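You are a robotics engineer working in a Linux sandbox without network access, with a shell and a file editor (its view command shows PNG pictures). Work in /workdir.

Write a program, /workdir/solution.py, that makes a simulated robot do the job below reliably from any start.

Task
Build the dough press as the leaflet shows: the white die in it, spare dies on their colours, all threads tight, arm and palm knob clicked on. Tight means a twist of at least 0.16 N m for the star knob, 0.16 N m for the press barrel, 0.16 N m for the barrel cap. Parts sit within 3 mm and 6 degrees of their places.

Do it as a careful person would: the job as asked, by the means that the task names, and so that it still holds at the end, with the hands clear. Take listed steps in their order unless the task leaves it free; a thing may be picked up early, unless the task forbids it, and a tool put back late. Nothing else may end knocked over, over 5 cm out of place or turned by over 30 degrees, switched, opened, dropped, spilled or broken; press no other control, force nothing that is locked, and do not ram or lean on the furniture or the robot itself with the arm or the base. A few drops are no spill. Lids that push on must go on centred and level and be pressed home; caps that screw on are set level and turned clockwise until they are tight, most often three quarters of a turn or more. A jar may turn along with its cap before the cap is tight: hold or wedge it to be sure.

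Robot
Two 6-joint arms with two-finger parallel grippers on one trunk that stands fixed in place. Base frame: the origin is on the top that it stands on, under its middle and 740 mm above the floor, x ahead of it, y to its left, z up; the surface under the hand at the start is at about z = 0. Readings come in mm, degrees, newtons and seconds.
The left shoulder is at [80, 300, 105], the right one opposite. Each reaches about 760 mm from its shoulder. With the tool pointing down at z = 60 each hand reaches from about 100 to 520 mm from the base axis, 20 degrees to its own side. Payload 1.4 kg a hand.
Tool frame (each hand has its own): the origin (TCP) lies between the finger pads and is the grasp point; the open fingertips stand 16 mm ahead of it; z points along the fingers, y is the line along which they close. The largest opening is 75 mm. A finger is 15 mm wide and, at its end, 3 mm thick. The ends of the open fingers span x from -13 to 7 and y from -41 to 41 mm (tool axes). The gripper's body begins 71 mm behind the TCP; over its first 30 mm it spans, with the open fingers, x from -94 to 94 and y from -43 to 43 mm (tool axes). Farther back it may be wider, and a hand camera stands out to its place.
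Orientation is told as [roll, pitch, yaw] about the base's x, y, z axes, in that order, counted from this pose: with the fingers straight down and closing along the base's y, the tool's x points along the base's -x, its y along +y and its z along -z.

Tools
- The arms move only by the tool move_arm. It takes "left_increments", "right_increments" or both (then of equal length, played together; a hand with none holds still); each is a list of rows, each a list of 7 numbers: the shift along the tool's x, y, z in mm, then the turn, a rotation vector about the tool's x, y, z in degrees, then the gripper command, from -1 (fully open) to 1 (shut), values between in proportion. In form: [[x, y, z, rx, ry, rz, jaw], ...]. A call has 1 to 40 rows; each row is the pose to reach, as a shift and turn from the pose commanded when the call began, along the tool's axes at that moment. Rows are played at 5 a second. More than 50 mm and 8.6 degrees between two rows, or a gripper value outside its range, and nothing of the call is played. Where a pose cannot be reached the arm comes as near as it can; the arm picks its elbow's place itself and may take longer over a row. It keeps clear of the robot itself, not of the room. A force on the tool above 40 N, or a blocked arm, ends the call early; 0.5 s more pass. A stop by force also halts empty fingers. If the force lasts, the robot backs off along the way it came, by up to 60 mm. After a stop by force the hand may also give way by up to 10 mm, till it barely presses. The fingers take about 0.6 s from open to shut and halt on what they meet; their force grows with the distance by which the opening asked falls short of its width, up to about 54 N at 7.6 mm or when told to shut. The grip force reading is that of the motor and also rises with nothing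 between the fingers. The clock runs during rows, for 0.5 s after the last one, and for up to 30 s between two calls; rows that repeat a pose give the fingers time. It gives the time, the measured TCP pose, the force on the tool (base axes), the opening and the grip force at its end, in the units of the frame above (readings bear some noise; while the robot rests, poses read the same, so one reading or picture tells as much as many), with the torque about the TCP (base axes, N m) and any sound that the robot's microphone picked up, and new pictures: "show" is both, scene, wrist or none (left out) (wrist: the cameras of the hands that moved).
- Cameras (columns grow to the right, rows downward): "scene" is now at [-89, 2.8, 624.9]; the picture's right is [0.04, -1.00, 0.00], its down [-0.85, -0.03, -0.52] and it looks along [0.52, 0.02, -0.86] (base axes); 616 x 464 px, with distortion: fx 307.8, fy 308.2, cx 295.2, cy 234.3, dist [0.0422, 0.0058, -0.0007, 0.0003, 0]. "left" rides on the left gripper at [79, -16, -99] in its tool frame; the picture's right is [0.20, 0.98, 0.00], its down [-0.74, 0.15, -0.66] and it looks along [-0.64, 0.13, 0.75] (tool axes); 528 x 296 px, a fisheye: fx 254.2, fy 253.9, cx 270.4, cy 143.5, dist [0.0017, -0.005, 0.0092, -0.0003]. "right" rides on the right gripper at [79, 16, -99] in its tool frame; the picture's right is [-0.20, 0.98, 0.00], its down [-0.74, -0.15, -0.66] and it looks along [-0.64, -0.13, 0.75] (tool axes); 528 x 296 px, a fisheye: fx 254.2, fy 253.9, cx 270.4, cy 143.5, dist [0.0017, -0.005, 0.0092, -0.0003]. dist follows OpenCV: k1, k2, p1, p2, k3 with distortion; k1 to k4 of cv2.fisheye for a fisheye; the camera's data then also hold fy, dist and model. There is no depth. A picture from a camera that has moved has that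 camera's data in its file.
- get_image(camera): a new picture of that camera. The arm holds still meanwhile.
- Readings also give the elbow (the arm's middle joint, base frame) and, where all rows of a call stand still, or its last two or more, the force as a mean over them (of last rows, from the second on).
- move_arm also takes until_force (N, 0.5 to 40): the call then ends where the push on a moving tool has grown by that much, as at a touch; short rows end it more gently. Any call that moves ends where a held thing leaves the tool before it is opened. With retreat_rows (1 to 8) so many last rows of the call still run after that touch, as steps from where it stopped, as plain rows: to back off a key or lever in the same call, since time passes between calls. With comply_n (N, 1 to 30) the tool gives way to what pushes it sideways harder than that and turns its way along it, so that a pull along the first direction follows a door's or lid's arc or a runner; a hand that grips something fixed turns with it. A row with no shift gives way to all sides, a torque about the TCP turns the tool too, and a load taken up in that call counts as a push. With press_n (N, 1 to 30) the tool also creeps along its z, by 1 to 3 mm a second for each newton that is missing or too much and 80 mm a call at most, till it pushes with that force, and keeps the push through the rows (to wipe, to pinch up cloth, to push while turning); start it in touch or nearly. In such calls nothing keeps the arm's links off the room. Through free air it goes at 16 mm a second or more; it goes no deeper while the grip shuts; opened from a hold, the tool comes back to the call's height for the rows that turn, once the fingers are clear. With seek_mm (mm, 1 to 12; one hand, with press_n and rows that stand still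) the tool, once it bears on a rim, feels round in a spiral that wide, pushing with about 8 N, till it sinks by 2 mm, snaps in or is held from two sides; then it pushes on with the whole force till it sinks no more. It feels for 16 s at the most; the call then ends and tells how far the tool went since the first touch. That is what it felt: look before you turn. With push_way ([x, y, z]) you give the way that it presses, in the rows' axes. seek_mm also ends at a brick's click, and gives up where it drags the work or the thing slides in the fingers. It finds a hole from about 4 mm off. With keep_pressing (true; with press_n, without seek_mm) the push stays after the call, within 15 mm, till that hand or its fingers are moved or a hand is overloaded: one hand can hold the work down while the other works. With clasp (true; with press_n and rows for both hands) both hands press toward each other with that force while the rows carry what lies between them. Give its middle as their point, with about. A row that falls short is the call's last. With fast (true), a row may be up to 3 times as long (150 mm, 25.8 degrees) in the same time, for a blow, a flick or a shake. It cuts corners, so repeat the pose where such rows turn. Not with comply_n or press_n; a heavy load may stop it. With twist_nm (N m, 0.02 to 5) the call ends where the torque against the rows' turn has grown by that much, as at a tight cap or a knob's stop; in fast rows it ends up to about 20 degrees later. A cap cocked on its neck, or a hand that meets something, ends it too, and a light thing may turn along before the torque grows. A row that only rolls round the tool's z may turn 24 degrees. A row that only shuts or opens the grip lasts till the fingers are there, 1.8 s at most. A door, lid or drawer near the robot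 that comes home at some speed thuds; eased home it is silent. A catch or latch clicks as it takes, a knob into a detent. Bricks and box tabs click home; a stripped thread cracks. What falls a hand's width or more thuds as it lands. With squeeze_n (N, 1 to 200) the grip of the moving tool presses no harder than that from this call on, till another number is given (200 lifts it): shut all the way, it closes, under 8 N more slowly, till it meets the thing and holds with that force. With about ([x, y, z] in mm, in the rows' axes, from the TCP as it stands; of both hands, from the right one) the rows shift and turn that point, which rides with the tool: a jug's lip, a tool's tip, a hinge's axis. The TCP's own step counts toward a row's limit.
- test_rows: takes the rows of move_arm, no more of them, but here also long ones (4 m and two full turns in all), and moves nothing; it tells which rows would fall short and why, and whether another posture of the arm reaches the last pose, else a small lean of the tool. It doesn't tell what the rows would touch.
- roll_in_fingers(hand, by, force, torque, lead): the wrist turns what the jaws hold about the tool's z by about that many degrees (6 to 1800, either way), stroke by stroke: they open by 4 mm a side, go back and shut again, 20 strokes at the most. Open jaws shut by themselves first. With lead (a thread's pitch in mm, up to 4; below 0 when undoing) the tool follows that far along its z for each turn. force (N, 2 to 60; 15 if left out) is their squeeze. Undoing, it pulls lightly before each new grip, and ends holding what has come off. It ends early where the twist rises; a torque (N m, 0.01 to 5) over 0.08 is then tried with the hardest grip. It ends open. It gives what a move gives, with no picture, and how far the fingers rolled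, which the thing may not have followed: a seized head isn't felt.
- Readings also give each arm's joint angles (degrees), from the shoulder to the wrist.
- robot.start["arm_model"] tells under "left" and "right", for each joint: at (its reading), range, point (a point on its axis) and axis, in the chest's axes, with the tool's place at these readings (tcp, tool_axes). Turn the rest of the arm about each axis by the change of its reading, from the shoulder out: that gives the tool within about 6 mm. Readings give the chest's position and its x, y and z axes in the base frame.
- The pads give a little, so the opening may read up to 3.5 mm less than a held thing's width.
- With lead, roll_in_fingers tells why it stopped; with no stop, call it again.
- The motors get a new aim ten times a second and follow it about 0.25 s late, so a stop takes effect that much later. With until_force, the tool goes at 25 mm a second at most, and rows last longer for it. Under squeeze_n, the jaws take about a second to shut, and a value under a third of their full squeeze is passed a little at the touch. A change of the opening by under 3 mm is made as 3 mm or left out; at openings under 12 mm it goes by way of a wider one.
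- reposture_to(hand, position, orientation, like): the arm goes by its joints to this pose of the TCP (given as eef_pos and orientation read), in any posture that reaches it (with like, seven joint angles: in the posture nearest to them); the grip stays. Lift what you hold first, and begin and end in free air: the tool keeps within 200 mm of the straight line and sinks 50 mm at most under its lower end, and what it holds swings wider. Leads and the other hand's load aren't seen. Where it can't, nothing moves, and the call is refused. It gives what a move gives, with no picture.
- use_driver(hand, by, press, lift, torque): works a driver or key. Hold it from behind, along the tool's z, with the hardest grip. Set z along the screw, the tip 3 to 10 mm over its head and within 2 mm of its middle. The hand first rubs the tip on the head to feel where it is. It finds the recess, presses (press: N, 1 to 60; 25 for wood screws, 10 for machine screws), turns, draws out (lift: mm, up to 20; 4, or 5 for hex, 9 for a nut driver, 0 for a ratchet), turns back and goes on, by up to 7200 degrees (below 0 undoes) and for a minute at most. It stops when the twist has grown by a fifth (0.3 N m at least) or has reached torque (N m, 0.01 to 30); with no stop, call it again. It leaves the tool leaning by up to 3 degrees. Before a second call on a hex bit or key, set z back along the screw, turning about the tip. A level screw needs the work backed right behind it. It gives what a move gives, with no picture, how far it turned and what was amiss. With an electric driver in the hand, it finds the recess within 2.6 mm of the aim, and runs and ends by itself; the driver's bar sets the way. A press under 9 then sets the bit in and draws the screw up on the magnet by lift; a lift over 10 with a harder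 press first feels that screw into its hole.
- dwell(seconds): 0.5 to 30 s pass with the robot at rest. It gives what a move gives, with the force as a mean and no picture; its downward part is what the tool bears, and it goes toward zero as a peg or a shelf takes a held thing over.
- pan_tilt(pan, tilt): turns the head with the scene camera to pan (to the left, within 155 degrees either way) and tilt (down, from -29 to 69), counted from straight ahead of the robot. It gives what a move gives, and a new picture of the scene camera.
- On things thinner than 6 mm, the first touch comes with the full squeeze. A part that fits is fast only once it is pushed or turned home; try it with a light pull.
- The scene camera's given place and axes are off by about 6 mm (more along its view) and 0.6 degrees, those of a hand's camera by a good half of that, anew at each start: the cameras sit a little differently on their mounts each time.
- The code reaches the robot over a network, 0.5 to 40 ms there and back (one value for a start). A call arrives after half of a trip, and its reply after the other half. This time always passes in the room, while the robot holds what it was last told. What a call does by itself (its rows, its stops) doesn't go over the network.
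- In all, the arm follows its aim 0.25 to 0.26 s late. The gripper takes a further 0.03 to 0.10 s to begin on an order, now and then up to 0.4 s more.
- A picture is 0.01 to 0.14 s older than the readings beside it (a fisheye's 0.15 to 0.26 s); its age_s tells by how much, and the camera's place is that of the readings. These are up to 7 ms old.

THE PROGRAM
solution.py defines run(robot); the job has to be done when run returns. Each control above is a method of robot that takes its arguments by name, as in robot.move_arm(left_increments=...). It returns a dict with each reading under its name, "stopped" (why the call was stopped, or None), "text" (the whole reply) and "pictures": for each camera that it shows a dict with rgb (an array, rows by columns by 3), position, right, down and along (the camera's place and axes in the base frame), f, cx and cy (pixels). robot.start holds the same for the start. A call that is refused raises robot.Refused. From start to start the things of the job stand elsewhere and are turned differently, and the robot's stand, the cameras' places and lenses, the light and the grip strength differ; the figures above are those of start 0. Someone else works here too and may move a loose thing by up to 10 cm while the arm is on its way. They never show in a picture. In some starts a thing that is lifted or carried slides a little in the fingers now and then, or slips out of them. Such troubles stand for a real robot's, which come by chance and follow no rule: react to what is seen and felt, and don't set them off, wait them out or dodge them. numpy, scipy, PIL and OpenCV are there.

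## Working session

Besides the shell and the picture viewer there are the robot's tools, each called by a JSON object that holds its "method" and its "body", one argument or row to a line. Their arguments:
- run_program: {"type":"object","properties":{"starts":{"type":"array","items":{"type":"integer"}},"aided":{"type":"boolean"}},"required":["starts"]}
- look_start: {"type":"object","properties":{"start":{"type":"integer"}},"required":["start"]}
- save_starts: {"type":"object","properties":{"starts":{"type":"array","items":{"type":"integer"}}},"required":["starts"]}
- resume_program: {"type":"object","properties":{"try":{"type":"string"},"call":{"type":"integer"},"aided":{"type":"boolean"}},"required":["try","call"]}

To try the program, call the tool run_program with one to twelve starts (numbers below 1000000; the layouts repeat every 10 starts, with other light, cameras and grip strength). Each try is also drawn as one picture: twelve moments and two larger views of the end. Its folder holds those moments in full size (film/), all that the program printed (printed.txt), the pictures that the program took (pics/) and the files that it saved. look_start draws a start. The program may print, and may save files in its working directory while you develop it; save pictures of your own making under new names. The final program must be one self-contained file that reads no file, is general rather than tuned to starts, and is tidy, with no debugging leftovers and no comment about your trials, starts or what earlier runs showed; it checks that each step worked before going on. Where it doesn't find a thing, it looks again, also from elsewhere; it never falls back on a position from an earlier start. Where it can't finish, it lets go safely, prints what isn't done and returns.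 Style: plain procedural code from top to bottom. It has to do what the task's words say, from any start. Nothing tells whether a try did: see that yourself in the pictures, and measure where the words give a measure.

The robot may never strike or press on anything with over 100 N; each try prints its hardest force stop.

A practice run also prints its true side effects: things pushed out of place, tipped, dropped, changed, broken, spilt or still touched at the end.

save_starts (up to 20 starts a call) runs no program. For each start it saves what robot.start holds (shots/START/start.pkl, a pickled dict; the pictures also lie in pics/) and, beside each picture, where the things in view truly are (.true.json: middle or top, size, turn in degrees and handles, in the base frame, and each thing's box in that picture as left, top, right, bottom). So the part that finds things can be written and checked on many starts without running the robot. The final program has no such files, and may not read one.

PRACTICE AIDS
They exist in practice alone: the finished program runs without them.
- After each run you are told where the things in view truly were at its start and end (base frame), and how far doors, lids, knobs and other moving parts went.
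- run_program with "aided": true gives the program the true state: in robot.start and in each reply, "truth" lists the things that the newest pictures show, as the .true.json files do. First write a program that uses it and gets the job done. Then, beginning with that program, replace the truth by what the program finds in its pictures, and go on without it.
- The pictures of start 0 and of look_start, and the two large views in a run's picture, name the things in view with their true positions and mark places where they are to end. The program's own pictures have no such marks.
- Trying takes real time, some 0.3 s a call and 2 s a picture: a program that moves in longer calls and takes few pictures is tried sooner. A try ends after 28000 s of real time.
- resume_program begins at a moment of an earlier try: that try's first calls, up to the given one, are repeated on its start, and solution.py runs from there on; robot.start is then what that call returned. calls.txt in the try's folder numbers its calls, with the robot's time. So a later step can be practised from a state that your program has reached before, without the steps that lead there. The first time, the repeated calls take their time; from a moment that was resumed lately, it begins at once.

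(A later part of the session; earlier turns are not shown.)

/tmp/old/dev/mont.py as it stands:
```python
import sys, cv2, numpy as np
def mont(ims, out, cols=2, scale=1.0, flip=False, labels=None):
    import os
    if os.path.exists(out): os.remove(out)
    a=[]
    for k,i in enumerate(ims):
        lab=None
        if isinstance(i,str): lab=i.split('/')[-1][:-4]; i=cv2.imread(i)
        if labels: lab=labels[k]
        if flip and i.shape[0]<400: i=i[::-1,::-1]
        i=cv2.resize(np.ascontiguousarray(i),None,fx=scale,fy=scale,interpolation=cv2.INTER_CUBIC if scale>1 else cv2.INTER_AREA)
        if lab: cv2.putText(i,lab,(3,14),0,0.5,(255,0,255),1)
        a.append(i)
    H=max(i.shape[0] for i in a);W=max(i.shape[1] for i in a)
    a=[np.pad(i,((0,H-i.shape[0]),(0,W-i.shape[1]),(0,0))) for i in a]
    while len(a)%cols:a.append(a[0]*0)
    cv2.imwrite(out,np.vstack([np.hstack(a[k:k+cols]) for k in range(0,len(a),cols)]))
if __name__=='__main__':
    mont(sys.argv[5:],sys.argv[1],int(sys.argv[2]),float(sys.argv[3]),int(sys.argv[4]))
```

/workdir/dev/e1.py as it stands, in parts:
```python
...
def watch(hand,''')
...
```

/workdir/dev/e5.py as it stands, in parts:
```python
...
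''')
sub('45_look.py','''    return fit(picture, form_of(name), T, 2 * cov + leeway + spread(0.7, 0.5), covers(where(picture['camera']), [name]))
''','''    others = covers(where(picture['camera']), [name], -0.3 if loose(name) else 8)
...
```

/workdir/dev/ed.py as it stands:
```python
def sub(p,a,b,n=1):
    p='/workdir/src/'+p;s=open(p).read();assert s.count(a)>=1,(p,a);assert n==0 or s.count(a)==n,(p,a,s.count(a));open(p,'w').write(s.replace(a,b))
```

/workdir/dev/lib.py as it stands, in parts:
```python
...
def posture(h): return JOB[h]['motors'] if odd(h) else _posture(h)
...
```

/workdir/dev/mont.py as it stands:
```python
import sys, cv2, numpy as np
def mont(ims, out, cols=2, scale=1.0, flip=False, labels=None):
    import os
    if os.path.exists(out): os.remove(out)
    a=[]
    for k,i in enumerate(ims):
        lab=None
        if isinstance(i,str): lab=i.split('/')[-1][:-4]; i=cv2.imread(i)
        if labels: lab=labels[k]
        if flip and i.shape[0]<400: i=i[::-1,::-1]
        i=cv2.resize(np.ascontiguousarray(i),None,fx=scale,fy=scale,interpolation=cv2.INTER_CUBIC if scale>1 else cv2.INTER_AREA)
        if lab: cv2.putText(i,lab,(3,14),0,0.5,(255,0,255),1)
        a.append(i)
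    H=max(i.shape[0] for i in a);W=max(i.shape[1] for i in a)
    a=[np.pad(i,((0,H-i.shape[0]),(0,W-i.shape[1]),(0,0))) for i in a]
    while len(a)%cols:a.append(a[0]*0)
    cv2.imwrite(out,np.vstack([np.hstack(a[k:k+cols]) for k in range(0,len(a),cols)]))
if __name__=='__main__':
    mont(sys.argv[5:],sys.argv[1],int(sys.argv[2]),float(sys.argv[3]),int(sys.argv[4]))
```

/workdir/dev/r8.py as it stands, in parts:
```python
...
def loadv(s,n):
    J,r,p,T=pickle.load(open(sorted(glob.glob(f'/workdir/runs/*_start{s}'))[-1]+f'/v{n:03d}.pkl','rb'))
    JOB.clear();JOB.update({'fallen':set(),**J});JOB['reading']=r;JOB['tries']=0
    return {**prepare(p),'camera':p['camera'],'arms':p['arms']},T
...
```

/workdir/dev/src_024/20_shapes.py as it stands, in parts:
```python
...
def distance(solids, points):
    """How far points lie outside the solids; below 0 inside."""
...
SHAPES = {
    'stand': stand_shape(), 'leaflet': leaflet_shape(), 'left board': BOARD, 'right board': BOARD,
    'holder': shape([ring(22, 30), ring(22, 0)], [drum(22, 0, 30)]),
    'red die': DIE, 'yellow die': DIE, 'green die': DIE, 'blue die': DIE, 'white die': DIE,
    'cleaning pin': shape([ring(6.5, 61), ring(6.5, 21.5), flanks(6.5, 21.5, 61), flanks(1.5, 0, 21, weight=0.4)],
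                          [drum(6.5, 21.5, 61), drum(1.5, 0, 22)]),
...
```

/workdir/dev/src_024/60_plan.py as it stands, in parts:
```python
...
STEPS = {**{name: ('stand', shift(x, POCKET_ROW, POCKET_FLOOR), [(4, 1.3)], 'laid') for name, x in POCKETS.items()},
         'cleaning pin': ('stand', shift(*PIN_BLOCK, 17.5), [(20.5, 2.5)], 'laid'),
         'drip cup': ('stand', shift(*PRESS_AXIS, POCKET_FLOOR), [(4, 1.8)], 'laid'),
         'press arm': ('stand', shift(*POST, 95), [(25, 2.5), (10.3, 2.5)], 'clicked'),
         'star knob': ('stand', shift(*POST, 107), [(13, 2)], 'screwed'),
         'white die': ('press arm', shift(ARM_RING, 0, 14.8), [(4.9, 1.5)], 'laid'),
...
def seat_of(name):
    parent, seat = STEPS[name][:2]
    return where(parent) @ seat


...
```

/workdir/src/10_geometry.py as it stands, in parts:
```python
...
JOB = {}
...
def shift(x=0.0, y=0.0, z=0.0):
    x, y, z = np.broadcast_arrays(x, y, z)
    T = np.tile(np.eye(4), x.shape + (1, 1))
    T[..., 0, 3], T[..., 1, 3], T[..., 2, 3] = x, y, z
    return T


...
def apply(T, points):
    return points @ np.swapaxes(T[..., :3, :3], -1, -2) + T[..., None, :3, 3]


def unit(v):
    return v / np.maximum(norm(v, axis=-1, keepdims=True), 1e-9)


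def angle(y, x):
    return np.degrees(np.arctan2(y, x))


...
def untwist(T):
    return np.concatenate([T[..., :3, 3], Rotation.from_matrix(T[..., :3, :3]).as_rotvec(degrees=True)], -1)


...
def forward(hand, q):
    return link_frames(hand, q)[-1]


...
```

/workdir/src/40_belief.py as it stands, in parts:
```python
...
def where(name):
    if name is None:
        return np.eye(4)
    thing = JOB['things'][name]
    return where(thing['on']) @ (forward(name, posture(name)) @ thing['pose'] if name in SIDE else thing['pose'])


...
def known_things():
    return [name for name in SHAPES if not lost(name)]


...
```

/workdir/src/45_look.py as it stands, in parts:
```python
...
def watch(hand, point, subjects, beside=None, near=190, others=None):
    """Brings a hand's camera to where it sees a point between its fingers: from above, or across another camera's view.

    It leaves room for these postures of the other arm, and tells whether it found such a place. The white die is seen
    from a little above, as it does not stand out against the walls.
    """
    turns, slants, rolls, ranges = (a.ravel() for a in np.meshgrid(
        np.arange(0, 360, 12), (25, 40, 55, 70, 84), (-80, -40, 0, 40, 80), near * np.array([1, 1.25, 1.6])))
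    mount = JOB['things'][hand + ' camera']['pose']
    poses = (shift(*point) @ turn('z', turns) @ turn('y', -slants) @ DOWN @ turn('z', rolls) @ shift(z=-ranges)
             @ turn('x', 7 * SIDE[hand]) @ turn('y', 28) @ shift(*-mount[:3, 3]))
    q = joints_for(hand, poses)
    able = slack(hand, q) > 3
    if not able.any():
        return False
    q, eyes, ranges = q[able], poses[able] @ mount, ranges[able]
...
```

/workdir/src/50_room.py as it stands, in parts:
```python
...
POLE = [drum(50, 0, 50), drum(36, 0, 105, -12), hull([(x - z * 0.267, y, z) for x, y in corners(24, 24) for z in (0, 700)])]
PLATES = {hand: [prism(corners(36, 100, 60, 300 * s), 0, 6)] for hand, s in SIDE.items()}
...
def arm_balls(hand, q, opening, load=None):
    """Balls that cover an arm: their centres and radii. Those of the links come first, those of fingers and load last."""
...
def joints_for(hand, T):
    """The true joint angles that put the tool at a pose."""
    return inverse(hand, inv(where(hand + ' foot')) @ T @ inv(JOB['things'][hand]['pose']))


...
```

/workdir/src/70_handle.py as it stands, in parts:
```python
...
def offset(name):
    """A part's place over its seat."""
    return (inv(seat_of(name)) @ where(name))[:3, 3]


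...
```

{"method": "run_program", "body": {
  "starts": [255,256,257,258],
  "aided": true
}}

```text
start 255: the program ran to its end; ended at 1117 s after 555 calls; force stops 0; side effects: none; picture: runs/027_start255/film.png
truly, at the start (base frame, mm): dough press stand middle [234.0, 90.0, 60.0], turned -88.0 degrees; green press die middle [371.0, 299.0, 14.0], turned -97.0 degrees; white press die middle [299.0, 308.0, 14.0], turned -6.0 degrees; red press die middle [368.0, 199.0, 6.0], turned 155.0 degrees; blue press die middle [270.0, 605.0, 6.0], turned -56.0 degrees; yellow press die middle [260.0, 379.0, 14.0], turned -180.0 degrees; steel drip cup middle [514.0, 406.0, 17.0], turned -99.0 degrees; cleaning pin middle [183.0, 297.0, 39.0], turned -180.0 degrees; press plunger middle [170.0, -392.0, 58.0], turned -109.0 degrees; press arm middle [336.0, -250.0, 18.0], turned 22.0 degrees; star knob middle [207.0, -289.0, 18.0], turned -152.0 degrees; press barrel middle [-8.0, -152.0, 29.0], turned 13.0 degrees; barrel cap middle [346.0, -414.0, 8.0], turned -28.0 degrees; palm knob middle [265.0, -374.0, 17.0], turned -110.0 degrees; press parts board middle [272.0, -204.0, 4.0], turned -90.0 degrees; die board middle [260.0, 379.0, 15.0], turned -90.0 degrees
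truly, at the end (base frame, mm): dough press stand middle [204.0, 88.0, 60.0], turned -88.0 degrees; green press die middle [163.0, 54.0, 18.0], turned -85.0 degrees; white press die middle [241.0, 59.0, 116.0], turned -56.0 degrees; red press die middle [158.0, 185.0, 18.0], turned 96.0 degrees; blue press die middle [165.0, -13.0, 18.0], turned -95.0 degrees; yellow press die middle [161.0, 120.0, 18.0], turned 61.0 degrees; steel drip cup middle [240.0, 58.0, 29.0], turned 162.0 degrees; press plunger middle [170.0, -392.0, 58.0], turned -109.0 degrees; press arm middle [239.0, 96.0, 105.0], turned -88.0 degrees; press barrel middle [-8.0, -152.0, 29.0], turned 13.0 degrees; barrel cap middle [346.0, -414.0, 8.0], turned -28.0 degrees; palm knob middle [265.0, -374.0, 17.0], turned -110.0 degrees; press parts board middle [272.0, -204.0, 4.0], turned -90.0 degrees
[13] TROUBLE ('left',) the left hand does not see the stand where it was
[481] TROUBLE ('barrel',) the left arm stopped: a pose was out of reach
[515] TROUBLE ('barrel',) the left arm stopped: a pose was out of reach
[531] TROUBLE ('barrel',) the left arm stopped: a pose was out of reach
[545] TROUBLE ('right',) the right hand does not see the stand where it was
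[555] TROUBLE ('barrel',) the left arm stopped: a pose was out of reach
[555] ^^^^^^^^^^
  File "solution.py", line 1216, in steer
    reply = play(hand, [*commands] + [commands[-1]] * rest, **options)
  File "solution.py", line 1187, in play
    raise RuntimeError('the %s arm stopped: %s' % (hand, halted))
RuntimeError: the left arm stopped: a pose was out of reach

During handling of the above exception, another exception occurred:

Traceback (most recent call last):
  File "solution.py", line 2070, in run
    try: f(robot)
         ~^^^^^^^
  File "solution.py", line 2007, in run
    going = persist(fit_part, to_do[0])
  File "solution.py", line 1977, in persist
    if attempt(action, *arguments):
       ~~~~~~~^^^^^^^^^^^^^^^^^^^^
  File "solution.py", line 2121, in attempt
    if DEV['troubles']>DEV.get('most',99): raise Exception('too many troubles')
                                           ^^^^^^^^^^^^^^^^^^^^^^^^^^^^^^^^^^^^
Exception: too many troubles

[555] real 1812 s, sim 1117 s, cpu 298 s

start 256: the program ran to its end; ended at 1279 s after 658 calls; force stops 0; side effects: none; picture: runs/027_start256/film.png
truly, at the start (base frame, mm): dough press stand middle [295.0, 87.0, 60.0], turned -90.0 degrees; green press die middle [500.0, 358.0, 6.0], turned -180.0 degrees; red press die middle [356.0, 276.0, 14.0], turned -72.0 degrees; blue press die middle [458.0, 578.0, 6.0], turned 143.0 degrees; yellow press die middle [310.0, 379.0, 14.0], turned -180.0 degrees; steel drip cup middle [221.0, 596.0, 17.0], turned -82.0 degrees; cleaning pin middle [233.0, 297.0, 39.0], turned -180.0 degrees; press plunger middle [550.0, -234.0, 58.0], turned 79.0 degrees; press arm middle [355.0, -98.0, 18.0], turned -3.0 degrees; star knob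 middle [424.0, -5.0, 10.0], turned 57.0 degrees; press barrel middle [461.0, -370.0, 29.0], turned 78.0 degrees; barrel cap middle [384.0, -246.0, 16.0], turned -159.0 degrees; palm knob middle [149.0, -313.0, 17.0], turned -112.0 degrees; press parts board middle [310.0, -206.0, 4.0], turned -90.0 degrees; die board middle [310.0, 379.0, 15.0], turned -90.0 degrees; dough press leaflet middle [580.0, 87.0, 133.0], turned -90.0 degrees
truly, at the end (base frame, mm): dough press stand middle [295.0, 87.0, 60.0], turned -90.0 degrees; green press die middle [253.0, 55.0, 18.0], turned 70.0 degrees; red press die middle [253.0, 187.0, 18.0], turned 158.0 degrees; blue press die middle [253.0, -11.0, 18.0], turned 72.0 degrees; yellow press die middle [253.0, 121.0, 18.0], turned 60.0 degrees; steel drip cup middle [330.0, 58.0, 29.0], turned 119.0 degrees; cleaning pin middle [340.0, -24.0, 48.0], turned 100.0 degrees; press plunger middle [606.0, -258.0, 15.0], turned 41.0 degrees; press arm middle [331.0, 94.0, 105.0], turned -90.0 degrees; star knob middle [331.0, 147.0, 117.0], turned 120.0 degrees; press barrel middle [331.0, 57.0, 150.0], turned -89.0 degrees; barrel cap middle [384.0, -246.0, 16.0], turned -159.0 degrees; palm knob middle [149.0, -313.0, 17.0], turned -112.0 degrees; press parts board middle [310.0, -206.0, 4.0], turned -90.0 degrees; dough press leaflet middle [580.0, 87.0, 133.0], turned -90.0 degrees
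[575] TROUBLE ('barrel',) the barrel does not get tight
[620] TROUBLE ('plunger',) the plunger slipped out of the fingers
[628] TROUBLE ('plunger',) found no grip for the plunger
[635] TROUBLE ('plunger',) found no grip for the plunger
[651] TROUBLE ('plunger',) found no grip for the plunger
[658] TROUBLE ('plunger',) found no grip for the plunger
[658] rip, place = plan(name)
                        ~~~~^^^^^^
  File "solution.py", line 2106, in g
    r=f(*a,**k);log('<<',name,*w,show(r));return r
  File "solution.py", line 1467, in plan
    raise RuntimeError('found no grip for the %s' % name)
RuntimeError: found no grip for the plunger

During handling of the above exception, another exception occurred:

Traceback (most recent call last):
  File "solution.py", line 2070, in run
    try: f(robot)
         ~^^^^^^^
  File "solution.py", line 2007, in run
    going = persist(fit_part, to_do[0])
  File "solution.py", line 1977, in persist
    if attempt(action, *arguments):
       ~~~~~~~^^^^^^^^^^^^^^^^^^^^
  File "solution.py", line 2121, in attempt
    if DEV['troubles']>DEV.get('most',99): raise Exception('too many troubles')
                                           ^^^^^^^^^^^^^^^^^^^^^^^^^^^^^^^^^^^^
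Exception: too many troubles

[658] real 2245 s, sim 1279 s, cpu 239 s

start 257: the program ran to its end; ended at 1426 s after 840 calls; force stops 0; side effects: none; picture: runs/027_start257/film.png
truly, at the start (base frame, mm): dough press stand middle [212.0, 98.0, 60.0], turned -86.0 degrees; green press die middle [298.0, 314.0, 14.0], turned -1.0 degrees; white press die middle [340.0, 379.0, 14.0], turned 180.0 degrees; red press die middle [259.0, 484.0, 14.0], turned 94.0 degrees; blue press die middle [369.0, 550.0, 6.0], turned -37.0 degrees; yellow press die middle [260.0, 379.0, 14.0], turned 180.0 degrees; steel drip cup middle [464.0, 396.0, 17.0], turned 133.0 degrees; cleaning pin middle [183.0, 297.0, 39.0], turned 180.0 degrees; press plunger middle [206.0, -102.0, 66.0], turned -106.0 degrees; press arm middle [355.0, -142.0, 18.0], turned 64.0 degrees; star knob middle [247.0, -309.0, 18.0], turned -160.0 degrees; press barrel middle [448.0, -379.0, 29.0], turned 121.0 degrees; barrel cap middle [90.0, -145.0, 8.0], turned -179.0 degrees; palm knob middle [157.0, -317.0, 25.0], turned -160.0 degrees; press parts board middle [260.0, -206.0, 4.0], turned -90.0 degrees; die board middle [260.0, 379.0, 15.0], turned -90.0 degrees
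truly, at the end (base frame, mm): dough press stand middle [211.0, 89.0, 60.0], turned -90.0 degrees; green press die middle [169.0, 57.0, 18.0], turned -61.0 degrees; red press die middle [168.0, 189.0, 18.0], turned -75.0 degrees; blue press die middle [169.0, -10.0, 18.0], turned -136.0 degrees; yellow press die middle [169.0, 122.0, 18.0], turned 60.0 degrees; steel drip cup middle [248.0, 60.0, 29.0], turned 23.0 degrees; cleaning pin middle [256.0, -23.0, 48.0], turned 66.0 degrees; press plunger middle [247.0, 60.0, 180.0], turned -95.0 degrees; press arm middle [247.0, 96.0, 105.0], turned -90.0 degrees; star knob middle [246.0, 149.0, 117.0], turned -90.0 degrees; press barrel middle [247.0, 59.0, 150.0], turned -127.0 degrees; barrel cap middle [247.0, 59.0, 188.0], turned -110.0 degrees; palm knob middle [247.0, 60.0, 240.0], turned 19.0 degrees
the dough press is built
[840] real 2510 s, sim 1426 s, cpu 188 s

start 258: the program ran to its end; ended at 451 s after 234 calls; force stops 0; side effects: none; picture: runs/027_start258/film.png
truly, at the start (base frame, mm): dough press stand middle [225.0, 99.0, 60.0], turned -89.0 degrees; green press die middle [536.0, 373.0, 7.0], turned -10.0 degrees; white press die middle [425.0, 395.0, 6.0], turned 105.0 degrees; red press die middle [413.0, 569.0, 6.0], turned -165.0 degrees; blue press die middle [237.0, 564.0, 6.0], turned -79.0 degrees; yellow press die middle [260.0, 379.0, 14.0], turned 180.0 degrees; steel drip cup middle [180.0, 439.0, 25.0], turned 180.0 degrees; cleaning pin middle [183.0, 297.0, 39.0], turned 180.0 degrees; press plunger middle [302.0, -404.0, 58.0], turned -141.0 degrees; press arm middle [427.0, -177.0, 16.0], turned 3.0 degrees; star knob middle [420.0, -269.0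, 13.0], turned 124.0 degrees; press barrel middle [298.0, -143.0, 37.0], turned -65.0 degrees; barrel cap middle [131.0, -150.0, 13.0], turned -69.0 degrees; palm knob middle [372.0, -18.0, 17.0], turned 97.0 degrees; press parts board middle [281.0, -206.0, 4.0], turned -88.0 degrees; die board middle [260.0, 379.0, 15.0], turned -90.0 degrees
truly, at the end (base frame, mm): dough press stand middle [225.0, 99.0, 60.0], turned -89.0 degrees; green press die middle [184.0, 64.0, 18.0], turned -91.0 degrees; white press die middle [425.0, 395.0, 6.0], turned 105.0 degrees; red press die middle [181.0, 197.0, 18.0], turned 77.0 degrees; blue press die middle [185.0, -1.0, 18.0], turned -158.0 degrees; yellow press die middle [184.0, 131.0, 18.0], turned 51.0 degrees; steel drip cup middle [180.0, 439.0, 25.0], turned -180.0 degrees; cleaning pin middle [219.0, 13.0, 24.0], turned -17.0 degrees; press plunger middle [302.0, -404.0, 58.0], turned -141.0 degrees; press arm middle [427.0, -177.0, 16.0], turned 3.0 degrees; star knob middle [420.0, -269.0, 13.0], turned 124.0 degrees; press barrel middle [298.0, -143.0, 37.0], turned -65.0 degrees; barrel cap middle [131.0, -150.0, 13.0], turned -69.0 degrees; palm knob middle [372.0, -18.0, 17.0], turned 97.0 degrees; press parts board middle [281.0, -206.0, 4.0], turned -88.0 degrees; dough press leaflet middle [527.0, 95.0, 133.0], turned -90.0 degrees
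[168] TROUBLE ('cleaning pin',) the cleaning pin is not seen in its place
[186] TROUBLE ('cleaning pin',) found no grip for the cleaning pin
[193] TROUBLE ('cleaning pin',) found no grip for the cleaning pin
[210] TROUBLE ('cleaning pin',) found no grip for the cleaning pin
[217] TROUBLE ('cleaning pin',) found no grip for the cleaning pin
[234] TROUBLE ('cleaning pin',) found no grip for the cleaning pin
[234] place = plan(name)
                        ~~~~^^^^^^
  File "solution.py", line 2106, in g
    r=f(*a,**k);log('<<',name,*w,show(r));return r
  File "solution.py", line 1467, in plan
    raise RuntimeError('found no grip for the %s' % name)
RuntimeError: found no grip for the cleaning pin

During handling of the above exception, another exception occurred:

Traceback (most recent call last):
  File "solution.py", line 2070, in run
    try: f(robot)
         ~^^^^^^^
  File "solution.py", line 2007, in run
    going = persist(fit_part, to_do[0])
  File "solution.py", line 1977, in persist
    if attempt(action, *arguments):
       ~~~~~~~^^^^^^^^^^^^^^^^^^^^
  File "solution.py", line 2121, in attempt
    if DEV['troubles']>DEV.get('most',99): raise Exception('too many troubles')
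                                           ^^^^^^^^^^^^^^^^^^^^^^^^^^^^^^^^^^^^
Exception: too many troubles

[234] real 698 s, sim 451 s, cpu 145 s
```

```bash
cd /workdir/runs; awk '/>> fit_part cleaning pin/{f=1} f{print} /TROUBLE/{if(f)exit}' 027_start258/log.txt | grep -v "spot stand\|agree" | cut -c1-200 | awk '!/spot cleaning/ || c++<400' | tail -75
```

```text
[141 251s] spot cleaning pin left  True m 0.88 n 48 s 0.5 d [-0.9  0.9 -0.8  1.   0.3 -0. ] err [-1.2 -1.  -1.2] tilt 1/0
[142 252s]    move l 5 {'fast': False} [183.4 299.5  86.7] e [-14. -16. 129.  77.  86.  26.] F [2.1, 2.3, 1.8] [-0.1, 0.04, -0.01] op 33.5 
[143 254s]    move l 6 {'fast': False} [182.7 295.7  64.8] e [-13. -16. 134.  71.  86.  27.] F [4.4, 2.3, 1.4] [-0.01, 0.06, -0.04] op 33.5 
[144 255s]    move l 4 {'fast': False} [183.2 296.6  59.3] e [-13. -15. 135.  69.  85.  27.] F [-0.1, 1.0, 3.7] [0.06, 0.08, 0.01] op 33.5 
[145 256s]    move l 1 {'fast': False, 'squeeze_n': 200} [182.6 296.4  59.1] e [-13. -15. 135.  69.  85.  27.] F [1.5, 2.0, 4.7] [0.08, 0.05, -0.05] op 11.5 
[145 256s] << grasp cleaning pin left . True
[146 258s]    move l 5 {'fast': False} [185.4 296.6  87.7] e [-13. -16. 129.  76.  85.  27.] F [-0.2, 1.3, -3.4] [0.05, -0.04, -0.05] op 11.5 
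[146 258s] >> line_up cleaning pin left
[147 265s]    move l 19 {'fast': True} [263.5 -19.5 102.1] e [  68.   21.   87.   71.   99. -102.] F [-2.0, 5.7, -1.5] [-0.11, 0.01, 0.02] op 11.5 
[147 265s] >> watch right . . left camera
[147 265s] << watch right . . left camera False
[150 265s] spot cleaning pin left  None m 0.70 n 11 s 0.3 d [ 0.  0.  0.  0. -0. -0.] 
[150 265s] spot cleaning pin right None  d [ 0.  0.  0. -0.  0.  0.] 
[150 265s] spot cleaning pin scene None  d [ 0.  0.  0.  0. -0. -0.] err [ 0.8 -0.6 -1.9] tilt 0/1
[150 265s] spot cleaning pin left  None m 0.75 n 11 s 0.4 d [ 0.  0.  0.  0. -0. -0.] 
[150 265s] spot cleaning pin right None  d [ 0.  0.  0. -0.  0.  0.] 
[150 265s] spot cleaning pin scene None  d [ 0.  0.  0.  0. -0. -0.] err [ 0.8 -0.6 -1.9] tilt 0/1
[150 265s] spot cleaning pin left  True m 0.74 n 33 s 4.7 d [ 2.6 10.1  0.2 19.6 -7.2  0. ] 
[150 265s] spot cleaning pin right None  d [ 0.  0.  0.  0. -0.  0.] 
[150 265s] spot cleaning pin scene None  d [ 0.  0.  0. -0. -0. -0.] err [ 1.9 -1.1 -3.7] tilt 21/1
[150 265s]   == STUDY cleaning pin [ 4.1 -6.  32.9] tilt [-0.1  0.1] sd [1.93, 1.93, 1.63] cleaning pin c=[265.0, -17.0, 83.0] yaw -30.0 tilt 1 (call 150)
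[150 265s] << line_up cleaning pin left 240.0
[150 265s] >> feel_in cleaning pin left 240.0 20.5 2.5
[151 268s]    move l 7 {'fast': False} [273.4 -12.5  93.1] e [  66.   21.   90.   69.   99. -103.] F [1.6, -4.7, 2.6] [0.04, 0.11, 0.05] op 11.5 
[151 268s]       want [-0.   0.  23.5] got [-0.4 -0.1 23.2] tilt [0.2 0.2] f 0 lead [-0.3 -0.8  1.1 -1.   0.7 -0.5]
[153 268s] spot cleaning pin left  None m 0.76 n 11 s 0.2 d [ 0.  0.  0. -0.  0.  0.] 
[153 268s] spot cleaning pin right None  d [ 0. -0.  0. -0.  0.  0.] err [ 1.5  0.4 -1.3] tilt 0/1
[153 268s] spot cleaning pin left  True m 0.80 n 41 s 12.6 d [ 4.4  8.4 -0.5 17.5 -9.   0.4] 
[153 268s] spot cleaning pin right None  d [ 0.  0. -0.  0.  0.  0.] err [ 2.   0.9 -3.6] tilt 20/1
[153 268s] spot cleaning pin left  None m 0.74 n 11 s 0.0 d [ 0.  0.  0. -0.  0.  0.] 
[153 268s] spot cleaning pin right None  d [ 0. -0.  0. -0.  0.  0.] err [ 1.5  0.4 -1.3] tilt 0/1
[153 268s]   == STUDY cleaning pin [ 5.  -8.4 23. ] tilt [-10.3  16.3] sd [0.52, 0.51, 2.54] cleaning pin c=[270.0, -14.0, 73.0] yaw -30.0 tilt 1 (call 153)
[154 271s]    move l 9 {'fast': False} [263.7 -17.6  92.7] e [ 75.  26.  89.  71. 118. -94.] F [-0.3, 6.8, -1.6] [-0.07, 0.07, -0.05] op 11.5 
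[154 271s]       want [ 0.   0.  22.5] got [-1.6  2.8 22.7] tilt [-0.8  0.4] f 0 lead [ 0.6  1.4 -1.5  1.1  1.2  0.9]
[155 272s]    move l 2 {'fast': False} [259.9 -20.3  92.9] e [ 76.  27.  88.  72. 118. -93.] F [-1.4, 8.4, -2.4] [-0.09, 0.09, -0.03] op 11.5 
[155 272s]       want [ 0.   0.  22.5] got [ 0.3 -0.8 23.1] tilt [ 0.1 -0.2] f 0 lead [ 0.4  1.5 -1.6  1.1  1.   0.9]
[156 274s]    move l 9 {'fast': False} [264.  -15.1  85.8] e [ 75.  28.  89.  72. 118. -92.] F [-0.8, -0.9, 4.3] [0.12, 0.07, -0.01] op 11.5 
[156 274s]       want [ 0.  0. 16.] got [-2.9 -1.3 16.8] tilt [ 0.7 -0.4] f [ 0.   0.  -0.3] lead [-0.3  1.5  0.9 -1.5 -1.   0.3]
[158 274s] spot cleaning pin left  True m 0.78 n 41 s 0.6 d [ 0.1 -0.  -0.3 -0.   0.5  0. ] 
[158 274s] spot cleaning pin right None  d [ 0. -0.  0. -0. -0.  0.] err [ 2.6  0.9 -3.7] tilt 1/22
[158 274s] spot cleaning pin left  True m 0.82 n 41 s 0.4 d [-0.   0.2 -2.1  0.4  0.6  0.3] 
[158 274s] spot cleaning pin right None  d [ 0. -0.  0.  0. -0.  0.] err [ 2.7  1.  -5.5] tilt 1/22
[158 274s] spot cleaning pin left  True m 0.82 n 41 s 0.2 d [-0.1  0.2 -3.3  0.3  0.7  0.2] 
[158 274s] spot cleaning pin right None  d [ 0.  0. -0.  0. -0. -0.] err [ 2.7  1.  -6.7] tilt 1/22
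[158 274s]   == STUDY cleaning pin [-2.7 -1.6 16.1] tilt [ 0.4 -0.8] sd [0.44, 0.43, 2.19] cleaning pin c=[267.0, -12.0, 68.0] yaw -31.0 tilt 22 (call 158)
[158 274s] << feel_in cleaning pin left 240.0 20.5 2.5 
[159 277s]    move l 6 {'fast': False} [262.  -17.   84.4] e [ 76.  28.  90.  71. 120. -93.] F [-4.4, -2.9, 11.8] [0.2, 0.11, 0.08] op 11.5 
[159 277s]       want [-0.   0.  -1.5] got [-2.4 -0.4 14.6] tilt [ 0.6 -1.8] f 0 lead [-1.1  2.5  2.  -4.2 -2.7 -1.3]
[159 277s] >> let_go cleaning pin left stand .
[160 278s]    move l 1 {'fast': False, 'squeeze_n': 200} [262.  -19.2  62.7] e [ 75.  30.  91.  68. 118. -93.] F [-0.9, -0.1, 2.0] [0.04, -0.05, 0.06] op 32.6 
[161 280s]    move l 10 {'fast': False} [242.7 -26.  109.5] e [ 78.  29.  82.  80. 119. -89.] F [1.0, 0.6, -3.2] [-0.07, 0.1, -0.04] op 32.6 
[161 280s] << let_go cleaning pin left stand . 
[161 280s] >> check_seat cleaning pin left
[163 280s] spot cleaning pin left  True m 0.64 n 44 s 3.6 d [-0.5  4.1 -0.   0.8 -0.3 -0. ] 
[163 280s] spot cleaning pin right None  d [ 0. -0.  0. -0.  0.  0.] err [ 50.2 -27.9  38.6] tilt 1/90
[163 280s] spot cleaning pin left  True m 0.65 n 45 s 1.5 d [-0.6  4.4 -2.4  1.1 -0.2 -0. ] 
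[163 280s] spot cleaning pin right None  d [0. 0. 0. 0. 0. 0.] err [ 50.1 -28.1  36.3] tilt 1/90
[163 280s] spot cleaning pin left  True m 0.65 n 44 s 0.7 d [-0.5  4.6 -6.8  1.2 -0.4 -0. ] 
[163 280s] spot cleaning pin right None  d [ 0.  0.  0. -0.  0.  0.] err [ 50.2 -28.2  31.9] tilt 1/90
[163 280s]   == STUDY cleaning pin [ 1.2 -1.9 14.4] tilt [ 0.1 -1.1] sd [0.54, 0.52, 2.49] cleaning pin c=[219.0, 13.0, 24.0] yaw -17.0 tilt 90 (call 163)
[163 280s] >> watch left . . right camera
[164 286s]    move l 14 {'fast': True} [229.1  33.  105.2] e [ 57. -17. 131.  24.  90.  -2.] F [1.7, -5.0, 2.0] [0.18, -0.01, -0.01] op 74.5 
[164 286s] << watch left . . right camera True
[167 286s] spot cleaning pin left  False m 0.29 n 48 s 18.3 d [ 0.  0.  0.  0.  0. -0.] 
[167 286s] spot cleaning pin right None  d [-0.  0.  0. -0.  0.  0.] 
[167 286s] spot cleaning pin scene None  d [ 0. -0.  0.  0. -0. -0.] err [ 50.3 -27.9  38.6] tilt 1/90
[167 286s] spot cleaning pin left  False m 0.34 n 52 s 9.4 d [ 0.  0.  0.  0.  0. -0.] 
[167 286s] spot cleaning pin right None  d [-0.  0.  0. -0.  0.  0.] 
[167 286s] spot cleaning pin scene None  d [ 0. -0.  0.  0. -0. -0.] err [ 50.3 -27.9  38.6] tilt 1/90
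[167 286s] spot cleaning pin left  False m 0.40 n 51 s 7.2 d [ 0.  0.  0.  0.  0. -0.] 
[167 286s] spot cleaning pin right None  d [-0.  0.  0. -0.  0.  0.] 
[167 286s] spot cleaning pin scene None  d [ 0. -0.  0.  0. -0. -0.] err [ 50.3 -27.9  38.6] tilt 1/90
[167 286s]   == STUDY cleaning pin [ 1.2 -1.9 14.4] tilt [ 0.1 -1.1] sd [1.17, 1.17, 2.7] cleaning pin c=[219.0, 13.0, 24.0] yaw -17.0 tilt 90 (call 167)
[168 286s] SCAN scene camera {'cleaning pin': None}
[168 286s] TROUBLE ('cleaning pin',) the cleaning pin is not seen in its place
```

```bash
cd /workdir/dev; grep -c "<< watch.*False" ../runs/027_*/log.txt; cat > q.py <<'E'
from r8 import *
pic,T=loadv(258,148);name,hand='cleaning pin','left'
print(JOB['walls'],untwist(where('right foot')),posture('right'),JOB['right']['motors'])
_room=room
def room(h,q,*a,**k):
    r=_room(h,q,*a,**k);print('room',r.shape,np.sort(r)[::-1][:8]);return r
def travel(h,q,*a): print('travel',q)
lowered = shift(z=-offset(name)[2]) @ where(hand)
postures = list(joints_for(hand, np.array([where(hand), lowered, lowered @ shift(z=-40)])))
print(watch('right', seat_of(name)[:3, 3] + (0, 0, 20.5), [name, 'stand'], 'left camera', others=postures))
print({n:where(n)[:3,3].round() for n in known_things()})
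E
python3 q.py
```

```text
../runs/027_start255/log.txt:3
../runs/027_start256/log.txt:0
../runs/027_start257/log.txt:5
../runs/027_start258/log.txt:3
[641.04 683.17] [ 2.17 -0.07 -3.4  -0.07 -0.89 -0.  ] [  2.07 -34.88  94.87  15.27  92.64  -0.04] [  2.   -35.24  95.06  14.85  92.82   1.66]
False
{'stand': array([226.,  98.,   0.]), 'leaflet': array([533.,  99.,   0.]), 'left board': array([259., 375.,  -0.]), 'right board': array([ 281., -206.,   -0.]), 'holder': array([183., 293.,   0.]), 'red die': array([183., 197.,  12.]), 'yellow die': array([183., 131.,  12.]), 'green die': array([184.,  65.,  12.]), 'blue die': array([185.,  -1.,  12.]), 'white die': array([426., 394.,  -0.]), 'cleaning pin': array([265., -18.,  50.]), 'drip cup': array([179., 438.,   8.]), 'press arm': array([ 373., -181.,   10.]), 'star knob': array([ 412., -270.,    5.]), 'barrel': array([ 281., -105.,   37.]), 'plunger': array([ 304., -406.,   -0.]), 'barrel cap': array([ 132., -151.,    4.]), 'palm knob': array([372., -19.,  -0.])}
```

```bash
cd /workdir/dev; cat > q.py <<'E'
from r8 import *
import lib
pic,T=loadv(258,148);name,hand='cleaning pin','left'
def room2(h,q,*a,**k):
    r=room(h,q,*a,**k);print('room',r.shape,np.sort(r)[::-1][:8]);lib.Q=q[np.argsort(-r)[:3]];print(lib.Q);return r
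lib.room=room2
lib.travel=lambda h,q,*a: print('travel',q)
lowered = shift(z=-offset(name)[2]) @ where(hand)
postures = list(joints_for(hand, np.array([where(hand), lowered, lowered @ shift(z=-40)])))
print(watch('right', seat_of(name)[:3, 3] + (0, 0, 20.5), [name, 'stand'], 'left camera', others=postures))
c,r=arm_balls('right',lib.Q[0],75)
for n in known_things():
    g=distance(SHAPES[n]['solids'],apply(inv(where(n)),c))-r
    if g.min()<30: print(n,g.min(),g.argmin())
g=distance(POLE + PLATES['right'],c)-r;print(g[1:].min(),g[1:].argmin()+1)
E
python3 q.py; grep -B2 "<< watch.*False" ../runs/027_start25[57]/log.txt | cut -c1-160
```

```text
room (478,) [15.22 11.58  9.27  8.43  8.14  3.73 -0.27 -2.54]
[[ -4.53   5.05 131.23  69.68  24.91 -72.85]
 [  5.53 -35.66 148.5   45.65  37.07 -61.78]
 [110.12 -39.64 161.13  24.49 151.76  97.61]]
False
barrel 15.223877156224546 45
64.74241401333413 28
../runs/027_start255/log.txt-[57 127s]    move l 19 {'fast': True} [156.3 114.4  51.5] e [ 66.  -3. 125.  61.  88. -36.] F [1.2, 0.8, 1.9] [0.0, -0.11, -0.06] o
../runs/027_start255/log.txt-[57 127s] >> watch right . . left camera
../runs/027_start255/log.txt:[57 127s] << watch right . . left camera False
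--
../runs/027_start255/log.txt-[82 157s]    move l 14 {'fast': True} [158.8  46.7  52.4] e [ 65.  12. 108.  62.  88.   3.] F [0.9, 0.0, 2.2] [0.0, 0.13, -0.07] op
../runs/027_start255/log.txt-[82 157s] >> watch right . . left camera
../runs/027_start255/log.txt:[82 157s] << watch right . . left camera False
--
../runs/027_start255/log.txt-[109 193s]    move l 24 {'fast': True} [158.6 -19.9  52.5] e [70. 25. 91. 66. 88.  3.] F [0.7, 0.0, 2.9] [0.08, -0.03, -0.07] op 44
../runs/027_start255/log.txt-[109 193s] >> watch right . . left camera
../runs/027_start255/log.txt:[109 193s] << watch right . . left camera False
--
../runs/027_start257/log.txt-[27 70s]    move l 18 {'fast': True} [157.1 188.   50.4] e [ 50. -17. 137.  70.  86. -71.] F [0.1, -0.2, 2.7] [0.05, 0.05, 0.06] op
../runs/027_start257/log.txt-[27 70s] >> watch right . . left camera
../runs/027_start257/log.txt:[27 70s] << watch right . . left camera False
--
../runs/027_start257/log.txt-[53 102s]    move l 20 {'fast': True} [162.7 123.6  51.6] e [ 57.  -1. 123.  67.  88. -43.] F [-1.9, -1.1, 1.4] [0.0, -0.08, -0.06]
../runs/027_start257/log.txt-[53 102s] >> watch right . . left camera
../runs/027_start257/log.txt:[53 102s] << watch right . . left camera False
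--
../runs/027_start257/log.txt-[79 132s]    move l 15 {'fast': True} [165.1  55.2  57.3] e [ 57.  13. 107.  69.  86.   2.] F [-0.1, 0.8, 1.9] [-0.03, -0.09, 0.07]
../runs/027_start257/log.txt-[79 132s] >> watch right . . left camera
../runs/027_start257/log.txt:[79 132s] << watch right . . left camera False
--
../runs/027_start257/log.txt-[109 172s]    move l 25 {'fast': True} [169.3  -7.9  50.6] e [ 63.  16. 102.  60.  87.  -2.] F [0.1, 1.2, 2.3] [-0.02, -0.1, 0.06] 
../runs/027_start257/log.txt-[109 172s] >> watch right . . left camera
../runs/027_start257/log.txt:[109 172s] << watch right . . left camera False
--
../runs/027_start257/log.txt-[790 1350s]    move l 10 {'fast': True} [314.2 310.3 514.3] e [ -1. -34.  94.  25.  90.  -2.] F [0.3, -1.8, 2.8] [-0.06, 0.16, 0.05
../runs/027_start257/log.txt-[790 1350s] >> watch right . .
../runs/027_start257/log.txt:[790 1350s] << watch right . . False
```

```bash
cd /workdir/dev; cat > e1.py <<'E'
from ed import sub
sub('45_look.py',"np.arange(0, 360, 12), (25, 40, 55, 70, 84), (-80, -40, 0, 40, 80), near * np.array([1, 1.25, 1.6])))",
"np.arange(0, 360, 12), (25, 40, 55, 70, 84), (-120, -80, -40, 0, 40, 80, 120), near * np.array([1, 1.25, 1.6, 2.1])))")
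E
python3 e1.py; cat > r11.py <<'E'
from r8 import *
import lib
for s,n,name in ((258,148,'cleaning pin'),(255,58,'yellow die'),(255,83,'green die'),(255,110,'blue die'),(257,28,'red die'),(257,54,'yellow die'),(257,80,'green die'),(257,110,'blue die')):
    pic,T=loadv(s,n);hand='left';P=seat_of(name)[:3, 3] + (0, 0, np.mean(STEPS[name][2], 0)[0])
    def tr(h,q,*a):
        eye=where('right foot')@forward(h,q)@JOB['things']['right camera']['pose'];d=P-eye[:3,3]
        print(s,name,q.round(),'range %.0f elev %.0f cross %.0f gap %.0f'%(norm(d),angle(-d[2],norm(d[:2])),np.degrees(np.arccos(unit(d)@unit(P-where('left camera')[:3,3]))),room(h,q,75,others=postures)),end=' ')
    lib.travel=tr
    lowered = shift(z=-offset(name)[2]) @ where(hand)
    postures = list(joints_for(hand, np.array([where(hand), lowered, lowered @ shift(z=-40)])))
    t=time.time();print(watch('right', P, [name, 'stand'], 'left camera', others=postures),'%.1f'%(time.time()-t))
E
OMP_NUM_THREADS=1 python3 r11.py
```

```text
258 cleaning pin [117. -27. 121.  80. 131.  85.] range 399 elev 20 cross 86 gap 39 True 0.2
255 yellow die [ 34. -32. 128.  68.  50. -61.] range 399 elev 20 cross 102 gap 43 True 0.2
255 green die [116. -25. 106.  81. 111.  60.] range 399 elev 35 cross 65 gap 27 True 0.2
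False 0.2
257 red die [ 59. -27. 130.  40.  68. -23.] range 399 elev 20 cross 99 gap 30 True 0.2
257 yellow die [ 40. -51. 149.  35.  45.  64.] range 399 elev 35 cross 81 gap 35 True 0.2
257 green die [100. -32. 118.  74. 114. -12.] range 399 elev 35 cross 70 gap 27 True 0.2
False 0.2
```

```bash
cd /workdir; wc -l src/*.py; ls dev runs | head -120
```

```text
  130 src/10_geometry.py
  160 src/20_shapes.py
  171 src/30_vision.py
  170 src/40_belief.py
  110 src/45_look.py
  284 src/47_find.py
  115 src/50_room.py
  145 src/55_motion.py
  184 src/60_plan.py
  133 src/65_seek.py
  271 src/70_handle.py
  139 src/80_run.py
 2012 total
dev:
an10.py
an11.py
an3.py
an3_005_start15.pkl
an3_005_start3.pkl
an4.py
an5.py
an6.py
an7.py
an8.py
an9.py
base.py
build.py
c1.py
c2.py
c3.py
c4.py
c5.py
crop.py
data.py
ds.py
ds2.py
e1.py
e2.py
e3.py
e4.py
e5.py
e6.py
e7.py
ed.py
ev2.py
ev3.py
ev4.py
f1.py
geo1.py
geo2.py
geo3.py
geo4.py
geo5.py
hb.py
hooks.py
lib.py
mont.py
nap.py
nap2.py
nap3.py
parts.py
q.py
r1.py
r10.py
r11.py
r2.py
r3.py
r4.py
r5.py
r6.py
r7.py
r7b.py
r8.py
r9.py
s1.py
s2.py
s3.py
s4.py
sim.py
src_019
src_022
src_023
src_024
stand_fit.pkl
t1.py
t10.py
t11.py
t12.py
t13.py
t14.py
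t15.py
t16.py
t2.py
t3.py
t4.py
t5.py
t6.py
t7.py
t8.py
t9.py
v.py
vis.py
vz.py
x1.py
x2.py
x3.py
x4.py
x5.py
x6.py
x7.py
x8.py
zm.py
zn.py
zoom.py

runs:
002_start1
003_start3
004_start3
005_start15
005_start3
006_start20
007_start21
007_start22
007_start23
007_start24
007_start25
008_start26
008_start27
008_start28
008_start29
009_start10
010_start10
```

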